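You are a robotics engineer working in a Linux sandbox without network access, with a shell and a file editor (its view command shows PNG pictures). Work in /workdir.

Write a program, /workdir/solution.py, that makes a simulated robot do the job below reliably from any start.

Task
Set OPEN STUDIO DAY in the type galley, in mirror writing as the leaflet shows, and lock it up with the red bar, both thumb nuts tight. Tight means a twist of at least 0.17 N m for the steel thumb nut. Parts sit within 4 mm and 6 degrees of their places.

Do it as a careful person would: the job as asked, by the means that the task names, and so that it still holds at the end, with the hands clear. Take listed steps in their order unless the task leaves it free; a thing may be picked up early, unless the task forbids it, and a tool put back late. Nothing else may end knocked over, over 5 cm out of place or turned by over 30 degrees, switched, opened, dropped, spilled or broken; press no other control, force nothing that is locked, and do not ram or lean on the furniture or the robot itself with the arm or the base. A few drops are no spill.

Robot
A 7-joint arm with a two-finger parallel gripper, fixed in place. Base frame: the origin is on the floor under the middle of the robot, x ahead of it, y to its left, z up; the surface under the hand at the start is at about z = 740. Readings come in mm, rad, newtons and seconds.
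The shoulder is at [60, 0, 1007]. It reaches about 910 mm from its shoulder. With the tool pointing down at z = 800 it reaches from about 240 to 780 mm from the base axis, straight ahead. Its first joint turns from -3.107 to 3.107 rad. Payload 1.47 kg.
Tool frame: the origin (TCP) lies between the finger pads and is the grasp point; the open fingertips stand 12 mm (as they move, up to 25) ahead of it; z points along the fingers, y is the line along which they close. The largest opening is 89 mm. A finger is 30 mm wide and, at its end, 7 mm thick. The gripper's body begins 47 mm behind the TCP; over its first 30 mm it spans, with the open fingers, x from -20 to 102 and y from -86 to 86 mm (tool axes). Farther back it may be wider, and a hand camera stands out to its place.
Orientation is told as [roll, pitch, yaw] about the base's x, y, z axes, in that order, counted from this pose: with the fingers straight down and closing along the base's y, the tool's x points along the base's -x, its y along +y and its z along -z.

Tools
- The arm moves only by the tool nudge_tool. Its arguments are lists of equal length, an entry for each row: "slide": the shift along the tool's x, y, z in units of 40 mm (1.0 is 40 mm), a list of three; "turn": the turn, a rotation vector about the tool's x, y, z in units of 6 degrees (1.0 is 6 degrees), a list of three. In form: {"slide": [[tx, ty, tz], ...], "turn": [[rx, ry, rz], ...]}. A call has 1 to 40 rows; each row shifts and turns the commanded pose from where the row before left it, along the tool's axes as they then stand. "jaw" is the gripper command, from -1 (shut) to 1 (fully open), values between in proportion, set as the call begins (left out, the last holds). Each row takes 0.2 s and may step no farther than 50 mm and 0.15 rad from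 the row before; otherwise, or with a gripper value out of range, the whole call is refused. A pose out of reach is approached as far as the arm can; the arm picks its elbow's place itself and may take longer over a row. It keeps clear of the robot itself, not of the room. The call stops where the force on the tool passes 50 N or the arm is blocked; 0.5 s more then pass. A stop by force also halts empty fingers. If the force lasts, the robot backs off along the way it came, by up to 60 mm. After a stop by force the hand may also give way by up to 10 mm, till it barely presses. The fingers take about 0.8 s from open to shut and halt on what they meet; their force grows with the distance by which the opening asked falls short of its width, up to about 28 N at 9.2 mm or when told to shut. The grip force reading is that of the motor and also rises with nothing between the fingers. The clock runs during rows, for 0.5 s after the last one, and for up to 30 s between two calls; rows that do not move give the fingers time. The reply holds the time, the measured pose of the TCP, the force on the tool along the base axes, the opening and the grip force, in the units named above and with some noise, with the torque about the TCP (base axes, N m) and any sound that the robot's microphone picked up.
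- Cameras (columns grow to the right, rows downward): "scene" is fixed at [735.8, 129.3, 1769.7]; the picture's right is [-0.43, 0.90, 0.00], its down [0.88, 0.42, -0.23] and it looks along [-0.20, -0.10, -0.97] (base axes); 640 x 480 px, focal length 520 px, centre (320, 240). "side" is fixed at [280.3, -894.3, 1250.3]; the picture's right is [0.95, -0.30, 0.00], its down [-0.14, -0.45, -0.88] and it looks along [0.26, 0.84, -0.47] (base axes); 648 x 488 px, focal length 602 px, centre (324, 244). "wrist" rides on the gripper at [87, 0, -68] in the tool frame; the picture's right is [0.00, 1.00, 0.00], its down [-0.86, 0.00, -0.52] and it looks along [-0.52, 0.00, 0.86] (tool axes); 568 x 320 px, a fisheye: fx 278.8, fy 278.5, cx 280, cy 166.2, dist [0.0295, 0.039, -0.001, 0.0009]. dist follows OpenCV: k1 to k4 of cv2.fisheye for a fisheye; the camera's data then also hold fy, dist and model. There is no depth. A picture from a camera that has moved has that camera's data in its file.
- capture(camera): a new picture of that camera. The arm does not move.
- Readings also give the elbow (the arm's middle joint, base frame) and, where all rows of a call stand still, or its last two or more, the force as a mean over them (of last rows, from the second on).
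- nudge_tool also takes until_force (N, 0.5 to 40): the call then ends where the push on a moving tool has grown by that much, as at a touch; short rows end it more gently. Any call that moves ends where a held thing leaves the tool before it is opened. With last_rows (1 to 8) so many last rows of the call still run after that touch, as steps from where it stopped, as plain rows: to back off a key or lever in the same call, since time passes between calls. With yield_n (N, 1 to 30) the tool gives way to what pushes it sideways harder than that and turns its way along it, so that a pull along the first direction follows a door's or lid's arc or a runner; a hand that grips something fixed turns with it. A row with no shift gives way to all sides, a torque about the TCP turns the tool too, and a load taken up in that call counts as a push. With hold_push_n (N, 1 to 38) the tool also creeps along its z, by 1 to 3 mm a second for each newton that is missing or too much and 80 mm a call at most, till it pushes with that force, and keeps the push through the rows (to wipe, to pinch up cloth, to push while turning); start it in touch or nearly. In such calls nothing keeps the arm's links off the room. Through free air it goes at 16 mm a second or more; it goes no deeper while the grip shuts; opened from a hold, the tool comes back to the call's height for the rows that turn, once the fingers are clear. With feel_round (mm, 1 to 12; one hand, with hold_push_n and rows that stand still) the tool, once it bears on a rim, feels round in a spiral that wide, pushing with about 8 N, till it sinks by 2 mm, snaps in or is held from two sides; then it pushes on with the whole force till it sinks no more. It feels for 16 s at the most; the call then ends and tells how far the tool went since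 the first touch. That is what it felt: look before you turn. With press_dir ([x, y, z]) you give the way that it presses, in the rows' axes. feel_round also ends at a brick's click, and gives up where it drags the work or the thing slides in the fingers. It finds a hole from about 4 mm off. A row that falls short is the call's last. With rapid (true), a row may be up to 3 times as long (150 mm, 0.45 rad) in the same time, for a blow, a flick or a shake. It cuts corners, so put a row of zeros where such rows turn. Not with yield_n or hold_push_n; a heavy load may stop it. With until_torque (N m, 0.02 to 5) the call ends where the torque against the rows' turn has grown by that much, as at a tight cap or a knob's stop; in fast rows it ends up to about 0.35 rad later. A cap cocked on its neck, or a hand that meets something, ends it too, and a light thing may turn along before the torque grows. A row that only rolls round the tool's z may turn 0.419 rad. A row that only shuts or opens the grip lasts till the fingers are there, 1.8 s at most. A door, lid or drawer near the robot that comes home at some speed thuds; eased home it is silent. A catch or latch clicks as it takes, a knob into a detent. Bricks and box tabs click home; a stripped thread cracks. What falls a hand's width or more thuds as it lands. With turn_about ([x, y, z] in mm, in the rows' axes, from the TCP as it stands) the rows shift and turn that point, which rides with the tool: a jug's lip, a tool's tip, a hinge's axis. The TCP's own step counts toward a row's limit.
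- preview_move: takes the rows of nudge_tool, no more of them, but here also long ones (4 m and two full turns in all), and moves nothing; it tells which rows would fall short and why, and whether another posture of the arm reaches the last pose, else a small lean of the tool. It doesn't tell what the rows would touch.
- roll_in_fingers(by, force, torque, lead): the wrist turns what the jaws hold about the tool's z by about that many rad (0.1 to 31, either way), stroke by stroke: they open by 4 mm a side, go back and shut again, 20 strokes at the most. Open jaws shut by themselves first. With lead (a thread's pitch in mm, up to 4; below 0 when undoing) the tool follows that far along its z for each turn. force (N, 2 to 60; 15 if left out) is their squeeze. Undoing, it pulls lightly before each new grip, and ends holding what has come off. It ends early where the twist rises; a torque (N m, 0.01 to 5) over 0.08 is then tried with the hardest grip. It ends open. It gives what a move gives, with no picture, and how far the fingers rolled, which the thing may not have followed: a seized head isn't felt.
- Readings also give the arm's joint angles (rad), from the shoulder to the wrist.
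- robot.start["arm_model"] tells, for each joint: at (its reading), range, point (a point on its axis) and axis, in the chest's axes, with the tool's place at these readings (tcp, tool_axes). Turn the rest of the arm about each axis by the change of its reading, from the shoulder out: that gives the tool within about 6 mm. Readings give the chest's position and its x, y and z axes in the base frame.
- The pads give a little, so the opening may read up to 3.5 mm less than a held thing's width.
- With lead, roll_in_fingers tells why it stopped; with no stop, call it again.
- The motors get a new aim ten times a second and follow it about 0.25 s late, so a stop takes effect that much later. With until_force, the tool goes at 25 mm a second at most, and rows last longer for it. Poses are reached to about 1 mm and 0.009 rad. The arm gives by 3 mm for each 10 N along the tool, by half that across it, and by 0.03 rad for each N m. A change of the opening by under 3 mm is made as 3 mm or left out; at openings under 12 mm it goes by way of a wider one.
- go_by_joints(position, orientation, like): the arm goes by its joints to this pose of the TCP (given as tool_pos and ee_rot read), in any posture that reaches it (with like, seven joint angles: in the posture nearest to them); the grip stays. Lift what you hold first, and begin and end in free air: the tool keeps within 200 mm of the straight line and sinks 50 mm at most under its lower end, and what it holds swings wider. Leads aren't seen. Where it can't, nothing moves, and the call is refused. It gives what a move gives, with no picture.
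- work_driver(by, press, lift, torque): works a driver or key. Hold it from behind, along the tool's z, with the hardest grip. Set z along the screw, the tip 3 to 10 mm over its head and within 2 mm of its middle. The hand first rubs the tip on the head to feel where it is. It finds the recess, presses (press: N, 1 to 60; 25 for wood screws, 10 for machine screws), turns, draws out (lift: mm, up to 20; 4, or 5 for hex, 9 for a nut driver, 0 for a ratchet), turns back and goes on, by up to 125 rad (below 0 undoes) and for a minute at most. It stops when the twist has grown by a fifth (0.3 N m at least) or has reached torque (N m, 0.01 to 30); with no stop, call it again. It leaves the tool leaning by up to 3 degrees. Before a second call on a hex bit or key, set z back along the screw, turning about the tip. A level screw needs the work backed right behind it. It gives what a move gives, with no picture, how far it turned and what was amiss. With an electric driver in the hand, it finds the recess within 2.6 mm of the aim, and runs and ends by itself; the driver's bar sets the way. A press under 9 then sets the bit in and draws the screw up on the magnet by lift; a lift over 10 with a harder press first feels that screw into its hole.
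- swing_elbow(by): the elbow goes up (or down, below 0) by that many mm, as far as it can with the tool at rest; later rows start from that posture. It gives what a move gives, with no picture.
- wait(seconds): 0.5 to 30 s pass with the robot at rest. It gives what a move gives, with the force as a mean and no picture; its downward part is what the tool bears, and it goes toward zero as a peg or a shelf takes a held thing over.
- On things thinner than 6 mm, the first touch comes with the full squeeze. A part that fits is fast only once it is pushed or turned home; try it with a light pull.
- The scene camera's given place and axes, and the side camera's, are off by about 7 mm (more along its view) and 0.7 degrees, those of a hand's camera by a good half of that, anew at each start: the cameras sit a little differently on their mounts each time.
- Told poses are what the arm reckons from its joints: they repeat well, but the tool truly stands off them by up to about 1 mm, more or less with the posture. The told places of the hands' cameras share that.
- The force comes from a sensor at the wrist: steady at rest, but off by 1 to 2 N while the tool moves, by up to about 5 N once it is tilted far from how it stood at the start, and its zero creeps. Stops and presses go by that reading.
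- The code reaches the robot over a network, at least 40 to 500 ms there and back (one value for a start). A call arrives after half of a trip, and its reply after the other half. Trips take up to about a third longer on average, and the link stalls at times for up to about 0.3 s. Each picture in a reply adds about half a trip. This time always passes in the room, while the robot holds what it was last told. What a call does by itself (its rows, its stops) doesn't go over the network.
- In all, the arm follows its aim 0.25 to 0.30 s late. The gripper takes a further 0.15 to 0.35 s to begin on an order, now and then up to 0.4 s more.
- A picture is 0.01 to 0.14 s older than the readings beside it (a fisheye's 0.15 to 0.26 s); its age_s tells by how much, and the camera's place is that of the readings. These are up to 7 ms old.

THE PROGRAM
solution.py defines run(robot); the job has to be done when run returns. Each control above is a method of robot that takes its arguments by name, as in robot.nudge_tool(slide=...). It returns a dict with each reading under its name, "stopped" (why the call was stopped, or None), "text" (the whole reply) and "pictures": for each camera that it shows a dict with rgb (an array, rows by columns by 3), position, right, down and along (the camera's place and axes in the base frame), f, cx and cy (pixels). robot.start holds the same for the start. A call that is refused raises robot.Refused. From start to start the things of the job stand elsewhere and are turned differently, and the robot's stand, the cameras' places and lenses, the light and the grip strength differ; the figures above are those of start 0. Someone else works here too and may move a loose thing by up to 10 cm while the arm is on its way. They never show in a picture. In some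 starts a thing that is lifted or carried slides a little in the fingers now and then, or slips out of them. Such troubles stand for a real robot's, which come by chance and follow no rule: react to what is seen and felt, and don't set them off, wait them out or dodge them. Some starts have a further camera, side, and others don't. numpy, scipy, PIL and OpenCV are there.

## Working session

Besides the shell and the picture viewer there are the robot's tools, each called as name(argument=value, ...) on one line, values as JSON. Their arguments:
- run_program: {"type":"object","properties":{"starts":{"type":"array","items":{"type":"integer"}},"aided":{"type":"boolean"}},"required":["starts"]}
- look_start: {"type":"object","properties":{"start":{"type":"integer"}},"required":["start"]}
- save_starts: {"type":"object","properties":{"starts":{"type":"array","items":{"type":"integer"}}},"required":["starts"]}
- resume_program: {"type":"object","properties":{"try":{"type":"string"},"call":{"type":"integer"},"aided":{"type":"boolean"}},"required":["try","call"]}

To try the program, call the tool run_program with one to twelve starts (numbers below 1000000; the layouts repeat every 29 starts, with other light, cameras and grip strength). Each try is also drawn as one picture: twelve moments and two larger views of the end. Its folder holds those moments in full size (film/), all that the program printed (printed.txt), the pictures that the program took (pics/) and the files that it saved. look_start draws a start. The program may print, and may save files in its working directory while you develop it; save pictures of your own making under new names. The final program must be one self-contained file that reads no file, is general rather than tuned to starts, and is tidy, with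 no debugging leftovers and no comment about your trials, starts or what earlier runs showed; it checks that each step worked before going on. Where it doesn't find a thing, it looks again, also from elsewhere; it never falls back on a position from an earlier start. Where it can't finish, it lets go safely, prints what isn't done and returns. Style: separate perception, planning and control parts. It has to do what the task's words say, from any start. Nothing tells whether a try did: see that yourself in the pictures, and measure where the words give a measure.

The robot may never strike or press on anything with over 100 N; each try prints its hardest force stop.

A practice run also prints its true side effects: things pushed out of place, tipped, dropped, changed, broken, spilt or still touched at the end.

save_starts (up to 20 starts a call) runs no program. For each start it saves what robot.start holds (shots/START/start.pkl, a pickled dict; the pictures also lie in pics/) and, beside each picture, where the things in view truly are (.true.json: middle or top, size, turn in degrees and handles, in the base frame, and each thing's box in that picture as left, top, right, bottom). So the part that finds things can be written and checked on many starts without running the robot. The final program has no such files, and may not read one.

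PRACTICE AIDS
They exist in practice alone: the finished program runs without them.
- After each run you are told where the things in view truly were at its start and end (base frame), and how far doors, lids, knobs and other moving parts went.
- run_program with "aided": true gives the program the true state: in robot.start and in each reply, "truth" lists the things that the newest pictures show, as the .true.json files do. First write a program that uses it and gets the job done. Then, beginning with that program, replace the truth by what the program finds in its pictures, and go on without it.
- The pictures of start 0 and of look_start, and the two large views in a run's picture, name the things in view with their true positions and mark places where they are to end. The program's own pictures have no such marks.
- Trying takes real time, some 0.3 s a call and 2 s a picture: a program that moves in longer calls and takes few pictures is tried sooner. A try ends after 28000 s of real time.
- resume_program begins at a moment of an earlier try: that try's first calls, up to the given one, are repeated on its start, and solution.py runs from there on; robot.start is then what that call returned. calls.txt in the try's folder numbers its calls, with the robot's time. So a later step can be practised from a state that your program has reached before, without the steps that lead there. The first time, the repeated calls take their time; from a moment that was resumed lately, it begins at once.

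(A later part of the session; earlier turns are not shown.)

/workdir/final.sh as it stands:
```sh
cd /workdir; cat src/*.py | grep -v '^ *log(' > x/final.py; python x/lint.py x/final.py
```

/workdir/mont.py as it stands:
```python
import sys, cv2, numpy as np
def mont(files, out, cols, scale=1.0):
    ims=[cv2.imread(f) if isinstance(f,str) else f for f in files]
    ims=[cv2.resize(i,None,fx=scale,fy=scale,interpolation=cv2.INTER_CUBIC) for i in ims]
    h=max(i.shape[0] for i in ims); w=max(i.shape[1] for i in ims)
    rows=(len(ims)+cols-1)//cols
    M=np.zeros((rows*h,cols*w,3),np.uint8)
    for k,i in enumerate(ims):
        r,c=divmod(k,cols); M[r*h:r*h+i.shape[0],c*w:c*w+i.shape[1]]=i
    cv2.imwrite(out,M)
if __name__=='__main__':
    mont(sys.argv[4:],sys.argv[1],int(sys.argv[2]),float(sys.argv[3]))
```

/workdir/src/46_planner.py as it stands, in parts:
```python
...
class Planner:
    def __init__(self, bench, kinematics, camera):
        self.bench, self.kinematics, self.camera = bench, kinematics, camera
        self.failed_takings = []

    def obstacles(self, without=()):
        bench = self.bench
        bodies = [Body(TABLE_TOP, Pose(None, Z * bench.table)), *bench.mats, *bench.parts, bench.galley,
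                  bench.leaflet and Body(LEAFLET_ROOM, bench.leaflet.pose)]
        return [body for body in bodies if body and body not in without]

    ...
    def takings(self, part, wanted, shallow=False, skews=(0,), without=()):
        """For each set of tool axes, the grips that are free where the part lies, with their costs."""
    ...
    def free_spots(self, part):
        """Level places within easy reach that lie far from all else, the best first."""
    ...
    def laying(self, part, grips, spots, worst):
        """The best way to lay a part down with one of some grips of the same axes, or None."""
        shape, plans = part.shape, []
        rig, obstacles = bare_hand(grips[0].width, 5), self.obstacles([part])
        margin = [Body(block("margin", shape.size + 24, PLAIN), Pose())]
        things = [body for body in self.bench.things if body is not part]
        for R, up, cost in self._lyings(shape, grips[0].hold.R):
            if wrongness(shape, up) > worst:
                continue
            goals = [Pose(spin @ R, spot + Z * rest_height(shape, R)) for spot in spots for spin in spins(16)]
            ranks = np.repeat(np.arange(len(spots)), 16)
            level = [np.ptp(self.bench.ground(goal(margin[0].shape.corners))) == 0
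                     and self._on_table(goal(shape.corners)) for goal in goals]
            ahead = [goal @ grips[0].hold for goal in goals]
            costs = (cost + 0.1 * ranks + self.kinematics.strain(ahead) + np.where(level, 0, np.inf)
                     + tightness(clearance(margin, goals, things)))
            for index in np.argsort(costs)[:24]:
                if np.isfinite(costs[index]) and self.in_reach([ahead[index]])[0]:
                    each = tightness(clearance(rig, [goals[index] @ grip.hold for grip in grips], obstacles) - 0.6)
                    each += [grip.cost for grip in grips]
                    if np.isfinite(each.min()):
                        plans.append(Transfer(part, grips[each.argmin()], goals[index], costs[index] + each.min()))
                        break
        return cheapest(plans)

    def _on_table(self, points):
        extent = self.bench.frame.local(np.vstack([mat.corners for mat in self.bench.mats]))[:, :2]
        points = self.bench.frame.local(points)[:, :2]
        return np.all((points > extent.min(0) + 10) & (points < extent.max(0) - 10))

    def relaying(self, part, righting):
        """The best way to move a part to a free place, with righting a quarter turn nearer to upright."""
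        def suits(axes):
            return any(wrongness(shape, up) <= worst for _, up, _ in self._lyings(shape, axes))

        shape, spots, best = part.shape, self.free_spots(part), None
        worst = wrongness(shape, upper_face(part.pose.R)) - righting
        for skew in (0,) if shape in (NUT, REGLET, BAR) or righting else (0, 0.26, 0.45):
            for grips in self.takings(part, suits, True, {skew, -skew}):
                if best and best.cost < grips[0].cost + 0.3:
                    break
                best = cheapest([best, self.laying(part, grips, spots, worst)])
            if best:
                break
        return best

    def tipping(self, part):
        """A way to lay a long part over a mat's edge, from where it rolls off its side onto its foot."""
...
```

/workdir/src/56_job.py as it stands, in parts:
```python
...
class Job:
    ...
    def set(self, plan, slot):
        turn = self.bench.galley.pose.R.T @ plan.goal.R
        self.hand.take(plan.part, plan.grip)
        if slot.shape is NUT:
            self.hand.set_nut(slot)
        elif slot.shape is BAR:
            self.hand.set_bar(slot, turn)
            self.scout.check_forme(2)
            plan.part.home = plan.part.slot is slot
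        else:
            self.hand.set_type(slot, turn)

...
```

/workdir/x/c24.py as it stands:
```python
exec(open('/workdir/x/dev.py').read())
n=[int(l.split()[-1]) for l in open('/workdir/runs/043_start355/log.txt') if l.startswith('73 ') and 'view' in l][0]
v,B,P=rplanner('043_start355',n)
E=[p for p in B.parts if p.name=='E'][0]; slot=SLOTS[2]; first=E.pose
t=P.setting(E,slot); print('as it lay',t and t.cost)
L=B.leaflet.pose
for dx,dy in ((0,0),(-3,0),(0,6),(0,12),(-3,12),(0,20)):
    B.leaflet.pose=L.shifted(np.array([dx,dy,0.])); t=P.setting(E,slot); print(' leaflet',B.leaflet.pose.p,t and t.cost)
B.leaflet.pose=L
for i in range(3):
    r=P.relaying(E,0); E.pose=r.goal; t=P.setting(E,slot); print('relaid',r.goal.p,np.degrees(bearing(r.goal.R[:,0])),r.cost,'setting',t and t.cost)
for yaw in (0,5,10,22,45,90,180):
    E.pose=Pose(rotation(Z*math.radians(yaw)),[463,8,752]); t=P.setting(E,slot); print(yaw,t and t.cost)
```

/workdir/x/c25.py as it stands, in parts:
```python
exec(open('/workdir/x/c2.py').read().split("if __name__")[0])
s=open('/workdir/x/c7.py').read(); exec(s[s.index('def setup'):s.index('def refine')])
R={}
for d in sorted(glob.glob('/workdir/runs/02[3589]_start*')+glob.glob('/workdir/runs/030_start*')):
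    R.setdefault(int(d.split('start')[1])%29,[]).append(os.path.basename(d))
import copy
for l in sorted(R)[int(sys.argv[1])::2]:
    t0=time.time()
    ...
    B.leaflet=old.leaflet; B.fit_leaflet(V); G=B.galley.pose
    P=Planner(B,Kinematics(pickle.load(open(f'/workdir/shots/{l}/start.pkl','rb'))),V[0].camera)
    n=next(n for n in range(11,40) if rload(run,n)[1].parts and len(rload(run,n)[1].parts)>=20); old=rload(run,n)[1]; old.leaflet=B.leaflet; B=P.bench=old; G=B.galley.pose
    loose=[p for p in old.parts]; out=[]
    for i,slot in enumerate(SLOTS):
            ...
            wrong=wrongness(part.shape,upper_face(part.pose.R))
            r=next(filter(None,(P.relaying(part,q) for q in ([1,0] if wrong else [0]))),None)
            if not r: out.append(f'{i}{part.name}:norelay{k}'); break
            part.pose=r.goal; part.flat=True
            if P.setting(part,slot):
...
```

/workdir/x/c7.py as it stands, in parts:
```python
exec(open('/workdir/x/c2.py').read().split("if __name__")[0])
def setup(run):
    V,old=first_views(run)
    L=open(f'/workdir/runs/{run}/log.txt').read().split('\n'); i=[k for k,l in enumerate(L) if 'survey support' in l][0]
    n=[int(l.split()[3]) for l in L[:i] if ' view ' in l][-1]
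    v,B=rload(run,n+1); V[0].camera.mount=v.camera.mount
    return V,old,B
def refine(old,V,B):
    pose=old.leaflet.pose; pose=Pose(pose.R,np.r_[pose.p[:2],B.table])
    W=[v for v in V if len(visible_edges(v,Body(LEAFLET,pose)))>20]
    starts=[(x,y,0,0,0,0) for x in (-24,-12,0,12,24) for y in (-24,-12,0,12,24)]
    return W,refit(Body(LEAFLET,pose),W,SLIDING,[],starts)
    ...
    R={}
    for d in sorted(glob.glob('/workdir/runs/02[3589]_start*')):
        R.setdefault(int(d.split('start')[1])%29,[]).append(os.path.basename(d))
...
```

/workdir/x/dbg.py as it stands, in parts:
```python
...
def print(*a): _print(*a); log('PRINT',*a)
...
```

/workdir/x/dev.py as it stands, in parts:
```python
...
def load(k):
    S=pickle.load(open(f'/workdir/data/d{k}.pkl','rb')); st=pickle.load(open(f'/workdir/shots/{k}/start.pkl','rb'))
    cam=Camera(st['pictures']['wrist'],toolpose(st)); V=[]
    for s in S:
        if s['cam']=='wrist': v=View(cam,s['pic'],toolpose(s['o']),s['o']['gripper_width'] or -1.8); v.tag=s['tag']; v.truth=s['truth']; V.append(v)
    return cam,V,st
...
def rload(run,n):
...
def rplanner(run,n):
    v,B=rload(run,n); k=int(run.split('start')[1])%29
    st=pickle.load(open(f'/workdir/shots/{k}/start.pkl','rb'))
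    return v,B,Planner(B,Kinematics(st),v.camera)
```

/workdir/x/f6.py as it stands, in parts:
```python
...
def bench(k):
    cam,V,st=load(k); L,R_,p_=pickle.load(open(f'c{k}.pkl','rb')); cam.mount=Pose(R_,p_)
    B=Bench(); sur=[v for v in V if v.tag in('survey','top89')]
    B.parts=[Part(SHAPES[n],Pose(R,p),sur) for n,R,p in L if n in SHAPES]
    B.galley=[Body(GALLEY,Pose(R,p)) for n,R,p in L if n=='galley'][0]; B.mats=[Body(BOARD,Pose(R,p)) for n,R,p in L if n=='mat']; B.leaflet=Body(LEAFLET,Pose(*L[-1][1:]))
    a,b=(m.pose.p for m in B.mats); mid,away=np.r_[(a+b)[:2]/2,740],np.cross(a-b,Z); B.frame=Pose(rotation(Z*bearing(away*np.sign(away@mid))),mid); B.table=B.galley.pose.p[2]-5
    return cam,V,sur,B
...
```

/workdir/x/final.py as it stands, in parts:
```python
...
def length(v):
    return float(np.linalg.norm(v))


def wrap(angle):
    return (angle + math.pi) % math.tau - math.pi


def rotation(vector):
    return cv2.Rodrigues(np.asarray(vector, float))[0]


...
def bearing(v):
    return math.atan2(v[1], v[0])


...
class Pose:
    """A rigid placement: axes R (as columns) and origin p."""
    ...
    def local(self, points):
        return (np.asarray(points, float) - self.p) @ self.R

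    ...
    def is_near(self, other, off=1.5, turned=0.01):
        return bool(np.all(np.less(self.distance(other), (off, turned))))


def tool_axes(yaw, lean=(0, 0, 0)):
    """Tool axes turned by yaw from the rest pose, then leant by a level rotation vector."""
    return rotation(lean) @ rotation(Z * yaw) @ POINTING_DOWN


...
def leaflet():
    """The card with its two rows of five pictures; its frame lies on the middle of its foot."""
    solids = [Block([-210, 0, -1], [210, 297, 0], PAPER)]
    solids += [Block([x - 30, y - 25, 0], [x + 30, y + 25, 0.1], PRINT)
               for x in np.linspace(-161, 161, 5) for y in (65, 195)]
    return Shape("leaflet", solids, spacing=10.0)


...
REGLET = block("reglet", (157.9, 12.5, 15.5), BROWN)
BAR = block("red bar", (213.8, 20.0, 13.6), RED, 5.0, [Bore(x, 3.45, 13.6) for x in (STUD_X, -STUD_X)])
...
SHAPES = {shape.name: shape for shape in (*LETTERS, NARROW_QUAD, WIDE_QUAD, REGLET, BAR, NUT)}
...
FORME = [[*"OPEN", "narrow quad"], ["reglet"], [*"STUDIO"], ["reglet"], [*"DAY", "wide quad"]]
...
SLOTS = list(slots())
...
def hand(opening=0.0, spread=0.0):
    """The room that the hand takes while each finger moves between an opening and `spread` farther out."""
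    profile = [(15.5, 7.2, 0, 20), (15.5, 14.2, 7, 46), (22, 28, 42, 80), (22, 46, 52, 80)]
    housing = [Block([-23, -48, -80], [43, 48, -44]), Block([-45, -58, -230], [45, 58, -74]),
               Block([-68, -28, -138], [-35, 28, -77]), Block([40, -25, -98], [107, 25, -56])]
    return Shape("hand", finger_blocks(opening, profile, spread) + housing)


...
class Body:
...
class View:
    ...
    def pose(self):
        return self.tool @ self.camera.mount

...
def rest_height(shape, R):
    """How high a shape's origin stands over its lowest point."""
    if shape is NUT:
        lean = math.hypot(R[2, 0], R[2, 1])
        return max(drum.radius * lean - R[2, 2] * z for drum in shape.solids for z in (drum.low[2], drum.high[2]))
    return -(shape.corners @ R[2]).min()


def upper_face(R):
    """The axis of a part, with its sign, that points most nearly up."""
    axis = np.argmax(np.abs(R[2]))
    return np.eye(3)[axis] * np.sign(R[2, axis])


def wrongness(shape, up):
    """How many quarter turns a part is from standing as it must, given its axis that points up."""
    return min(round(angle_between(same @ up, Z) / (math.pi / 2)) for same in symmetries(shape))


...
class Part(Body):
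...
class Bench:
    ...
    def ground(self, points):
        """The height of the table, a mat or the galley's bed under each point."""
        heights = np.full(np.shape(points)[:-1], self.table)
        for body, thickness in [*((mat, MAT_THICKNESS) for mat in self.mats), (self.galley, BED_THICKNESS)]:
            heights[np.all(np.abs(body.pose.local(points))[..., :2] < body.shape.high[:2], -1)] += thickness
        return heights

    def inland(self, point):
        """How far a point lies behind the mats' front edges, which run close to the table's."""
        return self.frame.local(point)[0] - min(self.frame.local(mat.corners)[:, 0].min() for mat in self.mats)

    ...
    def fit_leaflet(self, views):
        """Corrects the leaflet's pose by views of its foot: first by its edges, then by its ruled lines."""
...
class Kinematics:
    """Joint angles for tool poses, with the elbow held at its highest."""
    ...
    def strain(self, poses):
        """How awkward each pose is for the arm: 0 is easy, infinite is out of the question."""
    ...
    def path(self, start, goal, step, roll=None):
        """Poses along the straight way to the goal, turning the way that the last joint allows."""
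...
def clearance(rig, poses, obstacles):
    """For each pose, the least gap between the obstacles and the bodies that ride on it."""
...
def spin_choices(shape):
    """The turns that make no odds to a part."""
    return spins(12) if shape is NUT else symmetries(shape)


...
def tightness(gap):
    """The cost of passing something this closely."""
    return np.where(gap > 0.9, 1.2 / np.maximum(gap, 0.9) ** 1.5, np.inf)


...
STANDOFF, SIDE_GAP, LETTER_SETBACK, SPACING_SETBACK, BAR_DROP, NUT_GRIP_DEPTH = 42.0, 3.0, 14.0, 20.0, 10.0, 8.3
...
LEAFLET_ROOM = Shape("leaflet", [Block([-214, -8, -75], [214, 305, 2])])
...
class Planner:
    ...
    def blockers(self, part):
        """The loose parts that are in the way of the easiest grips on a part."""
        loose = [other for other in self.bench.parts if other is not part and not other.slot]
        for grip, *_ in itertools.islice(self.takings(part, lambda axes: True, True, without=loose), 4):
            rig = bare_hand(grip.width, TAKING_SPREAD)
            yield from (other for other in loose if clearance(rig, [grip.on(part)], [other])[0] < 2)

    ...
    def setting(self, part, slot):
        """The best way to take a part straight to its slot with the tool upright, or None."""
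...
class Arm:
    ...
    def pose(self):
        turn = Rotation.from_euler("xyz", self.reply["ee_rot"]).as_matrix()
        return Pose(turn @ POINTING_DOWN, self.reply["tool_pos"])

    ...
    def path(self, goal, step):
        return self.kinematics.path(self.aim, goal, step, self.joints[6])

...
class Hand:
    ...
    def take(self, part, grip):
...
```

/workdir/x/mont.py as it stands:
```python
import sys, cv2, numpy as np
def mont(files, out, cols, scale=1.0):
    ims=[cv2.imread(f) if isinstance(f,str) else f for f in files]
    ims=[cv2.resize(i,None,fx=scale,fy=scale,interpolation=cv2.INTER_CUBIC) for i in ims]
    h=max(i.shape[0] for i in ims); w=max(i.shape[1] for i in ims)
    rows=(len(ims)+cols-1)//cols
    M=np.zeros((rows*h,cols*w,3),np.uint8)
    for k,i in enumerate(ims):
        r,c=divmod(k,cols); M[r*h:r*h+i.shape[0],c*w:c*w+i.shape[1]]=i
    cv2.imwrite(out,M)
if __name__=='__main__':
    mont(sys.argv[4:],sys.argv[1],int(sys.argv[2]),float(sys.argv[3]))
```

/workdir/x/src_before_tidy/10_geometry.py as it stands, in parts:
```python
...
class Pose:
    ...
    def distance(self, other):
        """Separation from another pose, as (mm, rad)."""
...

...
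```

```bash
cd /workdir && python - <<'E'
s=open('x/c25.py').read()
s=s.replace("sorted(R)[int(sys.argv[1])::2]","[15,19,24]").replace("part.pose=r.goal;","""
            if (l,i) in ((15,0),(15,3),(19,5),(24,5)): print('  ',run,n,part.name,k,part.pose.p,wrong,'->',r.goal.p,np.degrees(bearing(r.goal.R[:,0])).round(),wrongness(part.shape,upper_face(r.goal.R)),round(r.cost,2))
            part.pose=r.goal;""").replace("    loose=[p for p in old.parts]","    print(B.leaflet.pose.p,G.p,B.table,[(p.name,p.pose.p) for p in old.parts if p.slot or length(p.pose.p-G.p)<130])\n    loose=[p for p in old.parts]")
open('x/c26.py','w').write(s)
E
python x/c26.py
```

```text
[785.39  15.21 741.27] [590.23  13.08 747.27] 741.2672917049229 [('O', array([639.16, -51.44, 758.77])), ('P', array([639.53, -22.24, 758.77])), ('E', array([640.14,   3.26, 758.77])), ('N', array([641.12,  33.34, 758.77]))]
   023_start44 30 O 0 [639.16 -51.44 758.77] 0 -> [542.66 256.55 761.77] 68.0 0 1.43
   023_start44 30 O 1 [542.66 256.55 761.77] 0 -> [542.66 256.55 761.77] 0.0 0 0.5
   023_start44 30 O 2 [542.66 256.55 761.77] 0 -> [542.66 256.55 761.77] 0.0 0 0.5
   023_start44 30 O 3 [542.66 256.55 761.77] 0 -> [542.66 256.55 761.77] 0.0 0 0.5
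   023_start44 30 O 4 [542.66 256.55 761.77] 0 -> [542.66 256.55 761.77] 0.0 0 0.5
   023_start44 30 N 0 [641.12  33.34 758.77] 0 -> [542.66 256.55 761.77] 68.0 0 1.37
   023_start44 30 N 1 [542.66 256.55 761.77] 0 -> [542.66 256.55 761.77] 0.0 0 0.5
   023_start44 30 N 2 [542.66 256.55 761.77] 0 -> [542.66 256.55 761.77] 0.0 0 0.5
   023_start44 30 N 3 [542.66 256.55 761.77] 0 -> [542.66 256.55 761.77] 0.0 0 0.5
   023_start44 30 N 4 [542.66 256.55 761.77] 0 -> [542.66 256.55 761.77] 0.0 0 0.5
15 20 ['0O:LOOP', '1P:norelay0', '2E:norelay0', '3N:LOOP'] 21s
[680.81 -38.91 739.4 ] [515.9  -46.34 745.4 ] 739.4006385144933 []
   030_start193 12 reglet 0 [361.25  87.33 745.65] 1 -> [479.19 172.85 754.65] -0.0 1 3.28
   030_start193 12 reglet 1 [479.19 172.85 754.65] 1 -> [479.19 172.85 754.65] -0.0 1 0.83
   030_start193 12 reglet 2 [479.19 172.85 754.65] 1 -> [479.19 172.85 754.65] -0.0 1 0.83
   030_start193 12 reglet 3 [479.19 172.85 754.65] 1 -> [479.19 172.85 754.65] -0.0 1 0.83
   030_start193 12 reglet 4 [479.19 172.85 754.65] 1 -> [479.19 172.85 754.65] -0.0 1 0.83
19 20 ['5reglet:LOOP'] 11s
[708.73  21.63 739.87] [563.84 -40.55 745.87] 739.8699297342054 []
   030_start198 12 reglet 0 [410.78  87.74 746.12] 1 -> [564.52 256.51 755.12] 45.0 1 1.8
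   030_start198 12 reglet 1 [564.52 256.51 755.12] 1 -> [564.52 256.51 755.12] 45.0 1 1.03
   030_start198 12 reglet 2 [564.52 256.51 755.12] 1 -> [564.52 256.51 755.12] 45.0 1 1.03
   030_start198 12 reglet 3 [564.52 256.51 755.12] 1 -> [564.52 256.51 755.12] 45.0 1 1.03
   030_start198 12 reglet 4 [564.52 256.51 755.12] 1 -> [564.52 256.51 755.12] 45.0 1 1.03
24 20 ['5reglet:LOOP'] 12s
```

```bash
cd /workdir && python - <<'E'
p='src/46_planner.py'; s=open(p).read()
old="""                     + tightness(clearance(margin, goals, things)))
            for index in np.argsort(costs)[:24]:"""
new="""                     + tightness(clearance(margin, goals, things)))
            if len(spin_choices(shape)) == 1 and not wrongness(shape, up):
                costs += self._retaking_cost(goals)
            for index in np.argsort(costs)[:24]:"""
assert old in s; s=s.replace(old,new)
old="""    def _on_table(self, points):"""
new='''    def _retaking_cost(self, goals):
        """How hard it is to take an upright letter up again from each pose, with the hand either way round."""
        poses = [Pose(tool_axes(bearing(goal.R[:, 0]) + half_turn), goal.p + 25 * Z)
                 for goal in goals for half_turn in (0, math.pi)]
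        return np.minimum(self.kinematics.strain(poses), 2).reshape(-1, 2).max(1)

    def _on_table(self, points):'''
s=s.replace(old,new)
old="""        shape, spots, best = part.shape, self.free_spots(part), None
"""
new="""        shape, best = part.shape, None
        spots = [spot for spot in self.free_spots(part) if righting or length(spot - part.pose.p) > 30]
"""
assert old in s; s=s.replace(old,new)
open(p,'w').write(s)
E
python x/c24.py | tail -11; cat > x/c27.py <<'E'
exec(open('/workdir/x/dev.py').read())
v,B,P=rplanner('043_start355',20)
E=B.parts[0]; print(P.laying(E,[next(P.takings(E,lambda a:True))[0]],[],2))
E
python x/c27.py 2>&1 | tail -5
```

```text
 leaflet [780.23 -22.08 740.18] None
relaid [462.31   8.53 751.88] -135.00000000000003 0.9304257068631165 setting 1.280887871311842
relaid [ 603.45 -345.57  760.88] 0.0 0.5223408260596342 setting 1.4637295952804925
relaid [462.31   8.53 751.88] -135.00000000000003 0.5688059567359797 setting 1.280887871311842
0 None
5 None
10 2.4895396060669275
22 1.9445936616093284
45 1.459819969837349
90 1.3806697079972912
180 1.225650919565708
                 ~~~~~~~~~~^^^^^^^
  File "/workdir/src/40_kinematics.py", line 40, in solve
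    turn = Rotation.from_matrix(goal_R @ R.transpose(0, 2, 1)).as_rotvec()
                                ~~~~~~~^~~~~~~~~~~~~~~~~~~~~~
ValueError: matmul: Input operand 1 has a mismatch in its core dimension 0, with gufunc signature (n?,k),(k,m?)->(n?,m?) (size 3 is different from 0)
```

```bash
cd /workdir && python - <<'E'
p='src/46_planner.py'; s=open(p).read()
old="""            if wrongness(shape, up) > worst:
                continue"""
new="""            if not spots or wrongness(shape, up) > worst:
                continue"""
assert old in s; s=s.replace(old,new)
open(p,'w').write(s)
s=open('x/c25.py').read()
s=s.replace("    loose=[p for p in old.parts]; out=[]","    if any(p.slot for p in old.parts): print(l,'skipped'); continue\n    loose=[p for p in old.parts]; out=[]")
s=s.replace("            r=next(filter(None,(P.relaying(part,q)","""            t=wrong and part.flat and part.shape in (REGLET,BAR) and P.tipping(part)
            if t: break
            r=next(filter(None,(P.relaying(part,q)""")
open('x/c25.py','w').write(s)
E
python x/c27.py; (python x/c25.py 0 > x/c25_0.txt 2>&1 &) ; timeout 560 python x/c25.py 1 > x/c25_1.txt 2>&1; sleep 15; cat x/c25_0.txt x/c25_1.txt | grep -v '\[\]' | cut -c1-200; wc -l x/c25_?.txt; grep -n "spacing" src/20_solids.py | head
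```

```text
None
0 20 ['17red bar:norelay0'] 13s
15 skipped
 14 x/c25_0.txt
 14 x/c25_1.txt
 28 total
26:def spaced(low, high, spacing):
27:    count = max(2, round((high - low) / spacing))
41:    def edges(self, spacing):
44:            line = np.outer(spaced(self.low[i], self.high[i], spacing), axes[i])
69:    def edges(self, spacing):
70:        found, out = [], ring(max(8, round(math.tau * self.radius / spacing)))
76:        for z in spaced(self.low[2], self.high[2], spacing):
97:    def edges(self, spacing):
116:    def edges(self, spacing):
122:            at = spaced(0, ends[-1], spacing)
```

```bash
cd /workdir && grep -n -A6 "def distance\|def is_near" src/10_geometry.py; python - <<'E'
p='src/46_planner.py'; s=open(p).read()
old="""        shape, best = part.shape, None
        spots = [spot for spot in self.free_spots(part) if righting or length(spot - part.pose.p) > 30]
"""
new="""        shape, spots, best = part.shape, self.free_spots(part), None
"""
assert old in s; s=s.replace(old,new)
old="""            ahead = [goal @ grips[0].hold for goal in goals]
            costs = (cost + 0.1 * ranks + self.kinematics.strain(ahead) + np.where(level, 0, np.inf)
"""
new="""            different = np.any(np.array([part.pose.distance(goal) for goal in goals]) > (30, 0.3), 1)
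            ahead = [goal @ grips[0].hold for goal in goals]
            costs = (cost + 0.1 * ranks + self.kinematics.strain(ahead) + np.where(different & level, 0, np.inf)
"""
assert old in s; s=s.replace(old,new)
open(p,'w').write(s)
E
python x/c24.py | tail -10 | head -3; (python x/c25.py 0 > x/c25_0.txt 2>&1 &) ; timeout 560 python x/c25.py 1 > x/c25_1.txt 2>&1; sleep 25; cat x/c25_0.txt x/c25_1.txt | grep -v '\[\]' | cut -c1-200; wc -l x/c25_?.txt
```

```text
82:    def distance(self, other):
83-        """Separation from another pose, as (mm, rad)."""
84-        return length(self.p - other.p), length(rotation_vector(self.R.T @ other.R))
85-
86:    def is_near(self, other, off=1.5, turned=0.01):
87-        return bool(np.all(np.less(self.distance(other), (off, turned))))
88-
89-
90-def tool_axes(yaw, lean=(0, 0, 0)):
91-    """Tool axes turned by yaw from the rest pose, then leant by a level rotation vector."""
92-    return rotation(lean) @ rotation(Z * yaw) @ POINTING_DOWN
relaid [462.31   8.53 751.88] -135.00000000000003 0.9304257068631165 setting 1.280887871311842
relaid [462.31   8.53 751.88] 135.0 0.5898894724627485 setting 1.307276329550734
relaid [462.31   8.53 751.88] 90.0 0.6809599608697211 setting 1.385206607226097
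 15 x/c25_0.txt
 14 x/c25_1.txt
 29 total
grep: (standard input): binary file matches
```

```bash
cd /workdir && pkill -f c25.py; python - <<'E'
p='src/46_planner.py'; s=open(p).read()
a=s.index("            level = [np.ptp(self.bench.ground(goal(margin"); b=s.index("            if len(spin_choices(shape)) == 1")
s=s[:a]+"""            fitting = [np.ptp(self.bench.ground(goal(margin[0].shape.corners))) == 0
                       and self._on_table(goal(shape.corners)) and not goal.is_near(part.pose, 30, 0.3)
                       for goal in goals]
            ahead = [goal @ grips[0].hold for goal in goals]
            costs = (cost + 0.1 * ranks + self.kinematics.strain(ahead) + np.where(fitting, 0, np.inf)
                     + tightness(clearance(margin, goals, things)))
"""+s[b:]
open(p,'w').write(s)
E
python x/c24.py | tail -10 | head -3; python x/c25.py 0 > x/c25_0.txt 2>&1 & python x/c25.py 1 > x/c25_1.txt 2>&1; wait; cat x/c25_0.txt x/c25_1.txt | grep -av '\[\]' | cut -c1-200; wc -l x/c25_?.txt; bash final.sh; diff x/final_v4.py x/final.py
```

```text
relaid [462.31   8.53 751.88] -135.00000000000003 0.9304257068631165 setting 1.280887871311842
relaid [462.31   8.53 751.88] 135.0 0.5898894724627485 setting 1.307276329550734
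relaid [462.31   8.53 751.88] 90.0 0.6809599608697211 setting 1.385206607226097
15 skipped
 15 x/c25_0.txt
 14 x/c25_1.txt
 29 total
unused local edges spacing
write-only attributes set()
2728 lines; over 120: 0 over 130: 0
1870c1870
<             if wrongness(shape, up) > worst:
---
>             if not spots or wrongness(shape, up) > worst:
1874,1875c1874,1876
<             level = [np.ptp(self.bench.ground(goal(margin[0].shape.corners))) == 0
<                      and self._on_table(goal(shape.corners)) for goal in goals]
---
>             fitting = [np.ptp(self.bench.ground(goal(margin[0].shape.corners))) == 0
>                        and self._on_table(goal(shape.corners)) and not goal.is_near(part.pose, 30, 0.3)
>                        for goal in goals]
1877c1878
<             costs = (cost + 0.1 * ranks + self.kinematics.strain(ahead) + np.where(level, 0, np.inf)
---
>             costs = (cost + 0.1 * ranks + self.kinematics.strain(ahead) + np.where(fitting, 0, np.inf)
1878a1880,1881
>             if len(spin_choices(shape)) == 1 and not wrongness(shape, up):
>                 costs += self._retaking_cost(goals)
1886a1890,1895
> 
>     def _retaking_cost(self, goals):
>         """How hard it is to take an upright letter up again from each pose, with the hand either way round."""
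>         poses = [Pose(tool_axes(bearing(goal.R[:, 0]) + half_turn), goal.p + 25 * Z)
>                  for goal in goals for half_turn in (0, math.pi)]
>         return np.minimum(self.kinematics.strain(poses), 2).reshape(-1, 2).max(1)
```

```bash
cd /workdir && cp x/final.py x/final_v5.py && cp x/final.py solution.py && cat > x/c28.py <<'E'
exec(open('/workdir/x/c2.py').read().split("if __name__")[0])
s=open('/workdir/x/c7.py').read(); exec(s[s.index('def setup'):s.index('def refine')])
R={}
for d in sorted(glob.glob('/workdir/runs/02[3589]_start*')+glob.glob('/workdir/runs/030_start*')):
    R.setdefault(int(d.split('start')[1])%29,[]).append(os.path.basename(d))
tot=collections.Counter()
for l in sorted(R)[int(sys.argv[1])::2]:
    t0=time.time(); rng=np.random.default_rng(l)
    for run in R[l][::-1]:
        try: V,old,B=setup(run); break
        except Exception as e: continue
    B.leaflet=old.leaflet; B.fit_leaflet(V)
    P=Planner(B,Kinematics(pickle.load(open(f'/workdir/shots/{l}/start.pkl','rb'))),V[0].camera)
    n=next(n for n in range(11,40) if len(rload(run,n)[1].parts)>=20); old=rload(run,n)[1]; old.leaflet=B.leaflet; B=P.bench=old; G=B.galley.pose
    if any(p.slot for p in old.parts): continue
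    loose=list(old.parts); out=[]
    for i,slot in enumerate(SLOTS):
        done=[Part(s.shape,G@Pose(None,s.place-Y*(LETTER_SETBACK if s.line==slot.line<len(FORME) else 0)),[],{},True,s) for s in SLOTS[:i]]
        part=max([p for p in loose if p.shape is slot.shape],key=lambda p:B.frame.local(p.pose.p)[1]); B.parts=done+loose; home=part.pose.p
        for tries in range(200):
            t=rng.random(); p=home*t+G.p*(1-t)+np.r_[rng.normal(0,35,2),0]
            lie=np.eye(3) if rng.random()<.5 else rotation([X,X,Y][rng.integers(3) if slot.shape.radius<45 else 0]*math.pi/2*rng.integers(1,4))
            Rm=rotation(Z*rng.uniform(0,6.3))@lie; pose=Pose(Rm,np.r_[p[:2],B.ground(p)+rest_height(part.shape,Rm)])
            if np.ptp(B.ground(pose(part.shape.corners)))==0 and B.inland(p)>20 and clearance([Body(part.shape,Pose())],[pose],[b for b in [*B.parts,B.galley,Body(LEAFLET_ROOM,B.leaflet.pose)] if b is not part])[0]>1: break
        else: loose.remove(part); continue
        part.pose=pose; part.flat=True; hist=''
        for k in range(8):
            if P.setting(part,slot): tot['ok',k]+=1; break
            wrong=wrongness(part.shape,upper_face(part.pose.R))
            if wrong and part.shape in (REGLET,BAR) and P.tipping(part): tot['tip']+=1; break
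            r=next(filter(None,itertools.chain((P.relaying(part,q) for q in ([1,0] if wrong else [0])),(P.relaying(o,0) for o in P.blockers(part)))),None)
            if not r: out.append(f'{i}{part.name}:nogrip{k} w{wrong} g{G.local(part.pose.p).round()} gap{clearance([Body(part.shape,Pose())],[part.pose],[B.galley])[0]:.0f}'); tot['nogrip']+=1; break
            r.part.pose=r.goal; r.part.flat=True; hist+=str(wrong)
        else: out.append(f'{i}{part.name}:LOOP{hist}'); tot['loop']+=1
        loose.remove(part)
    print(l,out,'%.0fs'%(time.time()-t0),flush=True)
print(tot)
E
timeout 570 python x/c28.py 0 > x/c25_0.txt 2>&1 & timeout 570 python x/c28.py 1 > x/c25_1.txt 2>&1; wait; cat x/c25_0.txt x/c25_1.txt | grep -av '\[\]' | cut -c1-300
```

```text
6 ['3N:LOOP11111111'] 36s
26 ['5reglet:nogrip0 w1 g[-134. -138.    0.] gap6'] 39s
1 ['5reglet:nogrip0 w0 g[-11. 118.   2.] gap12', '8U:LOOP11111111'] 37s
5 ['1P:LOOP11111111'] 38s
7 ['5reglet:nogrip0 w1 g[ 150. -138.    0.] gap12', '9D:LOOP11111111'] 41s
13 ['10I:LOOP11111111', '12reglet:nogrip0 w1 g[134. -31.   0.] gap12'] 49s
Counter({('ok', 0): 117, ('ok', 1): 79, ('ok', 2): 46, 'tip': 11, 'loop': 4, 'nogrip': 3})
```

```bash
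cd /workdir && cat src/44_grips.py | sed -n 1,80p; python - <<'E'
s=open('x/c28.py').read()
s=s.replace("sorted(R)[int(sys.argv[1])::2]","[int(a) for a in sys.argv[1:]]")
s=s.replace("part.pose=pose; part.flat=True; hist=''","part.pose=pose; part.flat=True; hist=''\n        if (l,i) not in ((6,3),(1,8),(5,1),(7,9),(13,10)): loose.remove(part); continue")
s=s.replace("            r.part.pose=r.goal;","            print('  ',part.name,part.pose.p,'up',upper_face(part.pose.R),'face toward',np.degrees(bearing(part.pose.R[:,2])-bearing(part.pose.p-P.kinematics.shoulder)).round(),round(r.cost,2))\n            r.part.pose=r.goal;")
open('x/c29.py','w').write(s)
E
python x/c29.py 6 1 > x/c25_0.txt & python x/c29.py 5 13 7 > x/c25_1.txt; wait; cat x/c25_?.txt
```

```text
# =============================================================================
# Planning: grips
# =============================================================================

STEEPEST_PITCH, STEEPEST_ROLL = math.radians(62), math.radians(38)


@dataclass(eq=False)
class Grip:
    """A way to hold a part: the tool's pose in the part's frame.

    With a skew the hand comes down turned by that much; the part turns to it, or is held by two corners.
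    """
    hold: Pose
    width: float
    depth: float = 0.0
    cost: float = 0.0
    skew: float = 0.0

    def on(self, part):
        return part.pose.turned(Z * self.skew) @ self.hold

    def span(self, part):
        """How wide the part is between the fingers before they shut."""
        return np.ptp(part.corners @ self.on(part).R[:, 1]) if self.skew else self.width


def spin_choices(shape):
    """The turns that make no odds to a part."""
    return spins(12) if shape is NUT else symmetries(shape)


def grip_axes(part):
    """Tool axes, in the part's frame, that close on two opposite faces and come from above."""
    up = part.pose.R[2]
    if part.shape is NUT:
        closings = spins(12, first=bearing(up) + math.pi / 2) @ X
    else:
        closings = [side * way for way, size in zip(np.eye(3), part.shape.size) for side in (1, -1) if size < 70]
    for closing in closings:
        if abs(closing @ up) < math.sin(STEEPEST_ROLL):
            square = Z if abs(closing[2]) < 0.5 else X
            for pitch in np.arange(36) * math.tau / 36:
                approach = rotation(closing * pitch) @ square
                if -approach @ up > math.cos(STEEPEST_PITCH):
                    yield np.array([np.cross(closing, approach), closing, approach]).T


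def grips_along(shape, axes, shallow):
    """The grips with these tool axes in which the pads cover enough of the part, the firmest first.

    A shallow grip keeps the fingertips above a mat's edge beside the part.
    """
    body, closing = shape.solids[0], axes[:, 1]
    if shape is NUT:
        width, area, pad = 2 * NUT_RADIUS, 20 * NUT_HEAD, 12
        asides = [0] if abs(axes[2, 2]) > 0.999 else np.arange(-9, 10, 3)
        marks = np.outer(spaced(body.low[2], body.high[2], 0.3), Z)
    else:
        width, pad = shape.size @ np.abs(closing), 15
        area = np.prod(body.high - body.low) / ((body.high - body.low) @ np.abs(closing))
        asides = np.arange(-44, 45, 4) if shape.radius > 60 else np.arange(-12, 13, 1.5)
        grid = [[0] if abs(closing[i]) > 0.5 else spaced(body.low[i], body.high[i], 0.75) for i in range(3)]
        marks = np.stack(np.meshgrid(*grid), -1).reshape(-1, 3)
    across, _, deep = (marks @ axes).T
    shallowest = min(4.3, shape.size[2] - MAT_THICKNESS - 2.1)
    depths, grips = np.r_[[shallowest] if shallow else [], np.arange(6.5, 23, 1.5)], []
    for aside in asides:
        between = deep[np.abs(across - aside) < pad]
        for depth in depths if len(between) else []:
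            tip = between.min() + depth
            covered = area * np.sum(between < tip) / len(marks)
            if covered > 90 and tip < between.max() + 6:
                hold = Pose(axes, axes @ [aside, 0, tip - fingertip(width)])
                grips.append(Grip(hold, width, depth, 120 / min(covered, 330) + abs(aside) / 30))
    return sorted(grips, key=lambda grip: grip.cost)


def tightness(gap):
    """The cost of passing something this closely."""
   N [555.37  41.78 757.18] up [1. 0. 0.] face toward 159.0 0.5
   N [557.4  116.83 766.18] up [1. 0. 0.] face toward 167.0 0.45
   N [557.4  116.83 766.18] up [1. 0. 0.] face toward -171.0 0.45
   N [557.4  116.83 766.18] up [1. 0. 0.] face toward 167.0 0.45
   N [557.4  116.83 766.18] up [1. 0. 0.] face toward -171.0 0.45
   N [557.4  116.83 766.18] up [1. 0. 0.] face toward 167.0 0.45
   N [557.4  116.83 766.18] up [1. 0. 0.] face toward -171.0 0.45
   N [557.4  116.83 766.18] up [1. 0. 0.] face toward 167.0 0.45
6 ['3N:LOOP11111111'] 4s
   U [415.73 -38.   754.25] up [1. 0. 0.] face toward 174.0 0.6
   U [434.08  65.31 763.25] up [1. 0. 0.] face toward 170.0 0.47
   U [434.08  65.31 763.25] up [1. 0. 0.] face toward -167.0 0.47
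   U [434.08  65.31 763.25] up [1. 0. 0.] face toward 170.0 0.47
   U [434.08  65.31 763.25] up [1. 0. 0.] face toward -167.0 0.47
   U [434.08  65.31 763.25] up [1. 0. 0.] face toward 170.0 0.47
   U [434.08  65.31 763.25] up [1. 0. 0.] face toward -167.0 0.47
   U [434.08  65.31 763.25] up [1. 0. 0.] face toward 170.0 0.47
1 ['8U:LOOP11111111'] 4s
Counter({'loop': 2})
   P [744.11 291.28 762.45] up [-1. -0. -0.] face toward -26.0 1.17
   P [736.2  107.82 753.45] up [-1. -0. -0.] face toward -9.0 0.48
   P [736.2  107.82 753.45] up [-1. -0. -0.] face toward 13.0 0.48
   P [736.2  107.82 753.45] up [-1. -0. -0.] face toward -9.0 0.48
   P [736.2  107.82 753.45] up [-1. -0. -0.] face toward 13.0 0.48
   P [736.2  107.82 753.45] up [-1. -0. -0.] face toward -9.0 0.48
   P [736.2  107.82 753.45] up [-1. -0. -0.] face toward 13.0 0.48
   P [736.2  107.82 753.45] up [-1. -0. -0.] face toward -9.0 0.48
5 ['1P:LOOP11111111'] 4s
   I [ 648.02 -173.57  746.63] up [1. 0. 0.] face toward 32.0 0.98
   I [584.98 110.82 755.63] up [1. 0. 0.] face toward 168.0 0.74
   I [584.98 110.82 755.63] up [1. 0. 0.] face toward -169.0 0.74
   I [584.98 110.82 755.63] up [1. 0. 0.] face toward 168.0 0.74
   I [584.98 110.82 755.63] up [1. 0. 0.] face toward -169.0 0.74
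   I [584.98 110.82 755.63] up [1. 0. 0.] face toward 168.0 0.74
   I [584.98 110.82 755.63] up [1. 0. 0.] face toward -169.0 0.74
   I [584.98 110.82 755.63] up [1. 0. 0.] face toward 168.0 0.74
13 ['10I:LOOP11111111'] 4s
   D [570.26 160.24 764.53] up [1. 0. 0.] face toward -179.0 0.45
   D [574.54 167.75 764.53] up [1. 0. 0.] face toward 162.0 0.45
   D [574.54 167.75 764.53] up [1. 0. 0.] face toward -176.0 0.45
   D [574.54 167.75 764.53] up [1. 0. 0.] face toward 162.0 0.45
   D [574.54 167.75 764.53] up [1. 0. 0.] face toward -176.0 0.45
   D [574.54 167.75 764.53] up [1. 0. 0.] face toward 162.0 0.45
   D [574.54 167.75 764.53] up [1. 0. 0.] face toward -176.0 0.45
   D [574.54 167.75 764.53] up [1. 0. 0.] face toward 162.0 0.45
7 ['9D:LOOP11111111'] 4s
Counter({'loop': 3})
```

```bash
cd /workdir && cat > x/c30.py <<'E'
exec(open('/workdir/x/dev.py').read())
v,B,P=rplanner('043_start355',20)
name=sys.argv[1]
for spot in ([463,8],[600,250],[720,-260]):
  for lie,Rl in (('x+',rotation(Y*-math.pi/2)),('x-',rotation(Y*math.pi/2)),('y+',rotation(X*math.pi/2)),('y-',rotation(X*-math.pi/2)),('dn',rotation(X*math.pi))):
    out=''
    for k in range(16):
        p=np.r_[spot,0.]; Rm=rotation(Z*(bearing(p-P.kinematics.shoulder)+k*math.pi/8))@Rl
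        p[2]=B.ground(p)+rest_height(SHAPES[name],Rm); part=Part(SHAPES[name],Pose(Rm,p),[],{},True); B.parts=[part]
        r=P.relaying(part,1); out+=' %4.1f'%r.cost if r else '    -'
    print(name,spot,lie,out,flush=True)
E
timeout 570 python x/c30.py N > x/c25_0.txt & timeout 570 python x/c30.py I > x/c25_1.txt; wait; cat x/c25_?.txt
```

```text
N [463, 8] x+     -    -  3.0  2.7  2.6  2.7  2.9  2.9  2.7  2.7  2.9  2.9  2.8  2.9  3.0    -
N [463, 8] x-   2.7  2.7  2.9  2.9  2.8  2.9  3.0    -    -    -  3.0  2.7  2.6  2.7  2.9  2.9
N [463, 8] y+   2.5  2.5  2.7  2.6  2.5  2.5  2.6  2.6  2.6  2.7  2.8    -    -    -  2.8  2.6
N [463, 8] y-   2.5  2.6  2.8    -    -    -  2.8  2.6  2.5  2.5  2.7  2.6  2.5  2.5  2.6  2.6
N [463, 8] dn   2.3  2.5  2.5  2.5  2.5  2.4  2.5  2.4  2.3  2.5  2.5  2.5  2.5  2.4  2.5  2.4
N [600, 250] x+     -  3.5  2.7  2.6  2.5  2.6  2.9  2.9  2.9  2.9  2.9  2.6  2.5  2.6  2.7  3.5
N [600, 250] x-   2.9  2.9  2.9  2.6  2.5  2.6  2.7  3.5    -  3.5  2.7  2.6  2.5  2.6  2.9  2.9
N [600, 250] y+   2.4  2.5  2.8  2.8  2.8  2.8  2.8  2.5  2.4  2.4  2.6  3.3    -  3.3  2.6  2.5
N [600, 250] y-   2.4  2.4  2.6  3.3    -  3.3  2.6  2.5  2.4  2.5  2.8  2.8  2.8  2.8  2.8  2.5
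N [600, 250] dn   2.1  2.1  2.2  2.3  2.3  2.3  2.2  2.1  2.1  2.1  2.2  2.3  2.3  2.3  2.2  2.1
N [720, -260] x+   4.5  2.9  2.7  2.5    -    -    -    -    -    -    -    -    -  2.5  2.7  2.9
N [720, -260] x-     -    -    -    -    -  2.5  2.7  2.9  4.6  2.9  2.7  2.5    -    -    -    -
N [720, -260] y+     -    -    -    -    -    -    -    -    -  2.4  2.5  2.8  4.3  2.8  2.5  2.5
N [720, -260] y-     -  2.4  2.6  2.8  4.3  2.8  2.5  2.5    -    -    -    -    -    -    -    -
N [720, -260] dn   4.3  2.3  2.3  2.3  4.0  2.5  2.3  2.2  4.3  2.1  2.1  2.3  4.0  2.3  2.1  2.1
I [463, 8] x+     -    -  6.2  5.1  5.0  5.0  5.0  5.0  5.0  5.0  5.0  5.0  5.0  5.1  6.2    -
I [463, 8] x-   5.0  5.0  5.0  5.0  5.0  5.1  6.2    -    -    -  6.2  5.1  5.0  5.0  5.0  5.0
I [463, 8] y+   2.5  2.5  2.7  2.6  2.5  2.5  2.6  2.6  2.6  2.7  2.8    -    -    -  2.8  2.6
I [463, 8] y-   2.5  2.6  2.8    -    -    -  2.8  2.6  2.5  2.5  2.7  2.6  2.5  2.5  2.6  2.6
I [463, 8] dn   2.3  2.4  2.5  2.5  2.4  2.3  2.5  2.4  2.3  2.4  2.5  2.5  2.5  2.3  2.5  2.4
I [600, 250] x+     -  5.4  4.8  4.8  4.8  4.8  4.8  4.8  4.8  4.8  4.8  4.8  4.8  4.8  4.8  5.4
I [600, 250] x-   4.8  4.8  4.8  4.8  4.8  4.8  4.8  5.4    -  5.4  4.8  4.8  4.8  4.8  4.8  4.8
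I [600, 250] y+   2.4  2.5  2.8  2.8  2.8  2.8  2.8  2.5  2.4  2.4  2.6  3.3    -  3.3  2.6  2.5
I [600, 250] y-   2.4  2.4  2.6  3.3    -  3.3  2.6  2.5  2.4  2.5  2.8  2.8  2.8  2.8  2.8  2.5
I [600, 250] dn   2.1  2.1  2.2  2.7  2.7  2.7  2.2  2.1  2.1  2.1  2.2  2.7  2.7  2.7  2.2  2.1
I [720, -260] x+     -  4.8  4.8  4.8    -    -    -    -    -    -    -    -    -  4.8  4.8  4.8
I [720, -260] x-     -    -    -    -    -  4.8  4.8  4.8    -  4.8  4.8  4.8    -    -    -    -
I [720, -260] y+     -    -    -    -    -    -    -    -    -  2.4  2.5  2.8  4.3  2.8  2.5  2.5
I [720, -260] y-     -  2.4  2.6  2.8  4.3  2.8  2.5  2.5    -    -    -    -    -    -    -    -
I [720, -260] dn   5.4  2.2  2.2  2.7  4.0  2.7  2.2  2.2  5.4  2.1  2.1  2.7  4.0  2.7  2.1  2.1
```

```bash
cd /workdir && python - <<'E'
p='src/46_planner.py'; s=open(p).read()
a=s.index("    def _retaking_cost"); b=s.index("    def _on_table")
s=s[:a]+s[b:]
old="""            if len(spin_choices(shape)) == 1 and not wrongness(shape, up):
                costs += self._retaking_cost(goals)
"""
assert old in s; s=s.replace(old,'')
a=s.index("            fitting = [np.ptp"); b=s.index("            ahead = [goal @ grips[0].hold for goal in goals]")
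s=s[:a]+"""            fitting = [np.ptp(self.bench.ground(goal(margin[0].shape.corners))) == 0
                       and self._on_table(goal(shape.corners))
                       and not any(goal.is_near(pose, 40, 0.7) for pose in [part.pose, *self.dead_ends])
                       for goal in goals]
"""+s[b:]
s=s.replace("        self.failed_takings = []\n","        self.failed_takings, self.dead_ends = [], []\n")
old='''        """The best way to lay a part down with one of some grips of the same axes, or None."""'''
new='''        """The best way to lay a part down with one of some like grips, unlike any pose that led nowhere; or None."""'''
assert old in s; s=s.replace(old,new)
open(p,'w').write(s)
p='src/56_job.py'; s=open(p).read()
old="""        self.hand.take(plan.part, plan.grip)
        self.laid = plan.goal.p if plan.part is part else None
"""
new="""        planner.dead_ends.append(plan.part.pose)
        self.hand.take(plan.part, plan.grip)
        self.laid = plan.goal.p if plan.part is part else None
"""
assert old in s; s=s.replace(old,new)
old="""        turn = self.bench.galley.pose.R.T @ plan.goal.R
        self.hand.take(plan.part, plan.grip)
"""
new=old+"        self.planner.dead_ends.clear()\n"
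assert old in s; s=s.replace(old,new)
open(p,'w').write(s)
s=open('x/c28.py').read()
s=s.replace("part.flat=True; hist=''","part.flat=True; hist=''; P.dead_ends.clear()").replace("            r.part.pose=r.goal;","            P.dead_ends.append(r.part.pose); r.part.pose=r.goal;")
open('x/c28.py','w').write(s)
E
(python x/c28.py 0 > x/c25_0.txt 2>&1 & python x/c28.py 1 > x/c25_1.txt 2>&1; wait; cat x/c25_0.txt x/c25_1.txt | grep -av '\[\]' | cut -c1-300; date)
```

```text
26 ['5reglet:nogrip0 w1 g[-134. -138.    0.] gap6'] 38s
Counter({('ok', 0): 129, ('ok', 1): 99, ('ok', 2): 45, 'tip': 20, ('ok', 3): 5, ('ok', 4): 1, 'nogrip': 1})
1 ['5reglet:nogrip0 w0 g[-11. 118.   2.] gap12'] 33s
7 ['5reglet:nogrip0 w1 g[ 150. -138.    0.] gap12'] 35s
13 ['12reglet:nogrip0 w1 g[134. -31.   0.] gap12'] 45s
Counter({('ok', 0): 117, ('ok', 1): 79, ('ok', 2): 47, 'tip': 11, 'nogrip': 3, ('ok', 3): 2, ('ok', 4): 1})
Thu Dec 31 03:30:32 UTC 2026
```

```bash
cd /workdir && python - <<'E'
s=open('x/c28.py').read()
s=s.replace("sorted(R)[int(sys.argv[1])::2]","[int(a) for a in sys.argv[1:]]")
s=s.replace("P.dead_ends.clear()","""P.dead_ends.clear()
        if (l,i) not in ((26,5),(1,5),(7,5),(13,12)): loose.remove(part); continue
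        print(l,part.pose.p,'reach',length((part.pose.p-P.kinematics.shoulder)[:2]).round(),'axis vs radial',np.degrees(wrap(bearing(part.pose.R[:,0])-bearing(part.pose.p-P.kinematics.shoulder))).round(),'leaflet',B.leaflet.pose.local(part.corners)[:,2].min().round(),'near',[(b.name,float(clearance([Body(part.shape,Pose())],[part.pose],[b])[0].round())) for b in P.obstacles([part]) if clearance([Body(part.shape,Pose())],[part.pose],[b])[0]<12],'takings',len(list(P.takings(part,lambda a:True,True))),'spots',len(P.free_spots(part)))""")
open('x/c29.py','w').write(s)
E
python x/c29.py 26 1 > x/c25_0.txt & python x/c29.py 13 7 > x/c25_1.txt; wait; cat x/c25_?.txt | grep reach
```

```text
Traceback (most recent call last):
  File "/workdir/x/c29.py", line 28, in <module>
    print(l,part.pose.p,'reach',length((part.pose.p-P.kinematics.shoulder)[:2]).round(),'axis vs radial',np.degrees(wrap(bearing(part.pose.R[:,0])-bearing(part.pose.p-P.kinematics.shoulder))).round(),'leaflet',B.leaflet.pose.local(part.corners)[:,2].min().round(),'near',[(b.name,float(clearance([Body(part.shape,Pose())],[part.pose],[b])[0].round())) for b in P.obstacles([part]) if clearance([Body(part.shape,Pose())],[part.pose],[b])[0]<12],'takings',len(list(P.takings(part,lambda a:True,True))),'spots',len(P.free_spots(part)))
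                                ^^^^^^^^^^^^^^^^^^^^^^^^^^^^^^^^^^^^^^^^^^^^^^^^^^^^^
AttributeError: 'float' object has no attribute 'round'
Traceback (most recent call last):
  File "/workdir/x/c29.py", line 28, in <module>
    print(l,part.pose.p,'reach',length((part.pose.p-P.kinematics.shoulder)[:2]).round(),'axis vs radial',np.degrees(wrap(bearing(part.pose.R[:,0])-bearing(part.pose.p-P.kinematics.shoulder))).round(),'leaflet',B.leaflet.pose.local(part.corners)[:,2].min().round(),'near',[(b.name,float(clearance([Body(part.shape,Pose())],[part.pose],[b])[0].round())) for b in P.obstacles([part]) if clearance([Body(part.shape,Pose())],[part.pose],[b])[0]<12],'takings',len(list(P.takings(part,lambda a:True,True))),'spots',len(P.free_spots(part)))
                                ^^^^^^^^^^^^^^^^^^^^^^^^^^^^^^^^^^^^^^^^^^^^^^^^^^^^^
AttributeError: 'float' object has no attribute 'round'
```

```bash
cd /workdir && sed -i 's/length((part.pose.p-P.kinematics.shoulder)\[:2\]).round()/round(length((part.pose.p-P.kinematics.shoulder)[:2]))/' x/c29.py; python x/c29.py 26 1 > x/c25_0.txt & python x/c29.py 13 7 > x/c25_1.txt; wait; cat x/c25_?.txt | grep reach
```

```text
26 [376.62 143.78 746.22] reach 348 axis vs radial -32.0 leaflet 192.0 near [('table', 0.0), ('mat', -0.0), ('galley', 6.0)] takings 0 spots 7
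1 [468.95 -42.72 747.5 ] reach 411 axis vs radial 8.0 leaflet 158.0 near [('table', 0.0)] takings 0 spots 7
13 [ 482.58 -223.27  745.88] reach 478 axis vs radial 28.0 leaflet 102.0 near [('table', 0.0), ('mat', 5.0)] takings 0 spots 7
7 [511.43  86.82 746.78] reach 460 axis vs radial -6.0 leaflet 163.0 near [('table', 0.0), ('mat', 2.0)] takings 0 spots 7
```

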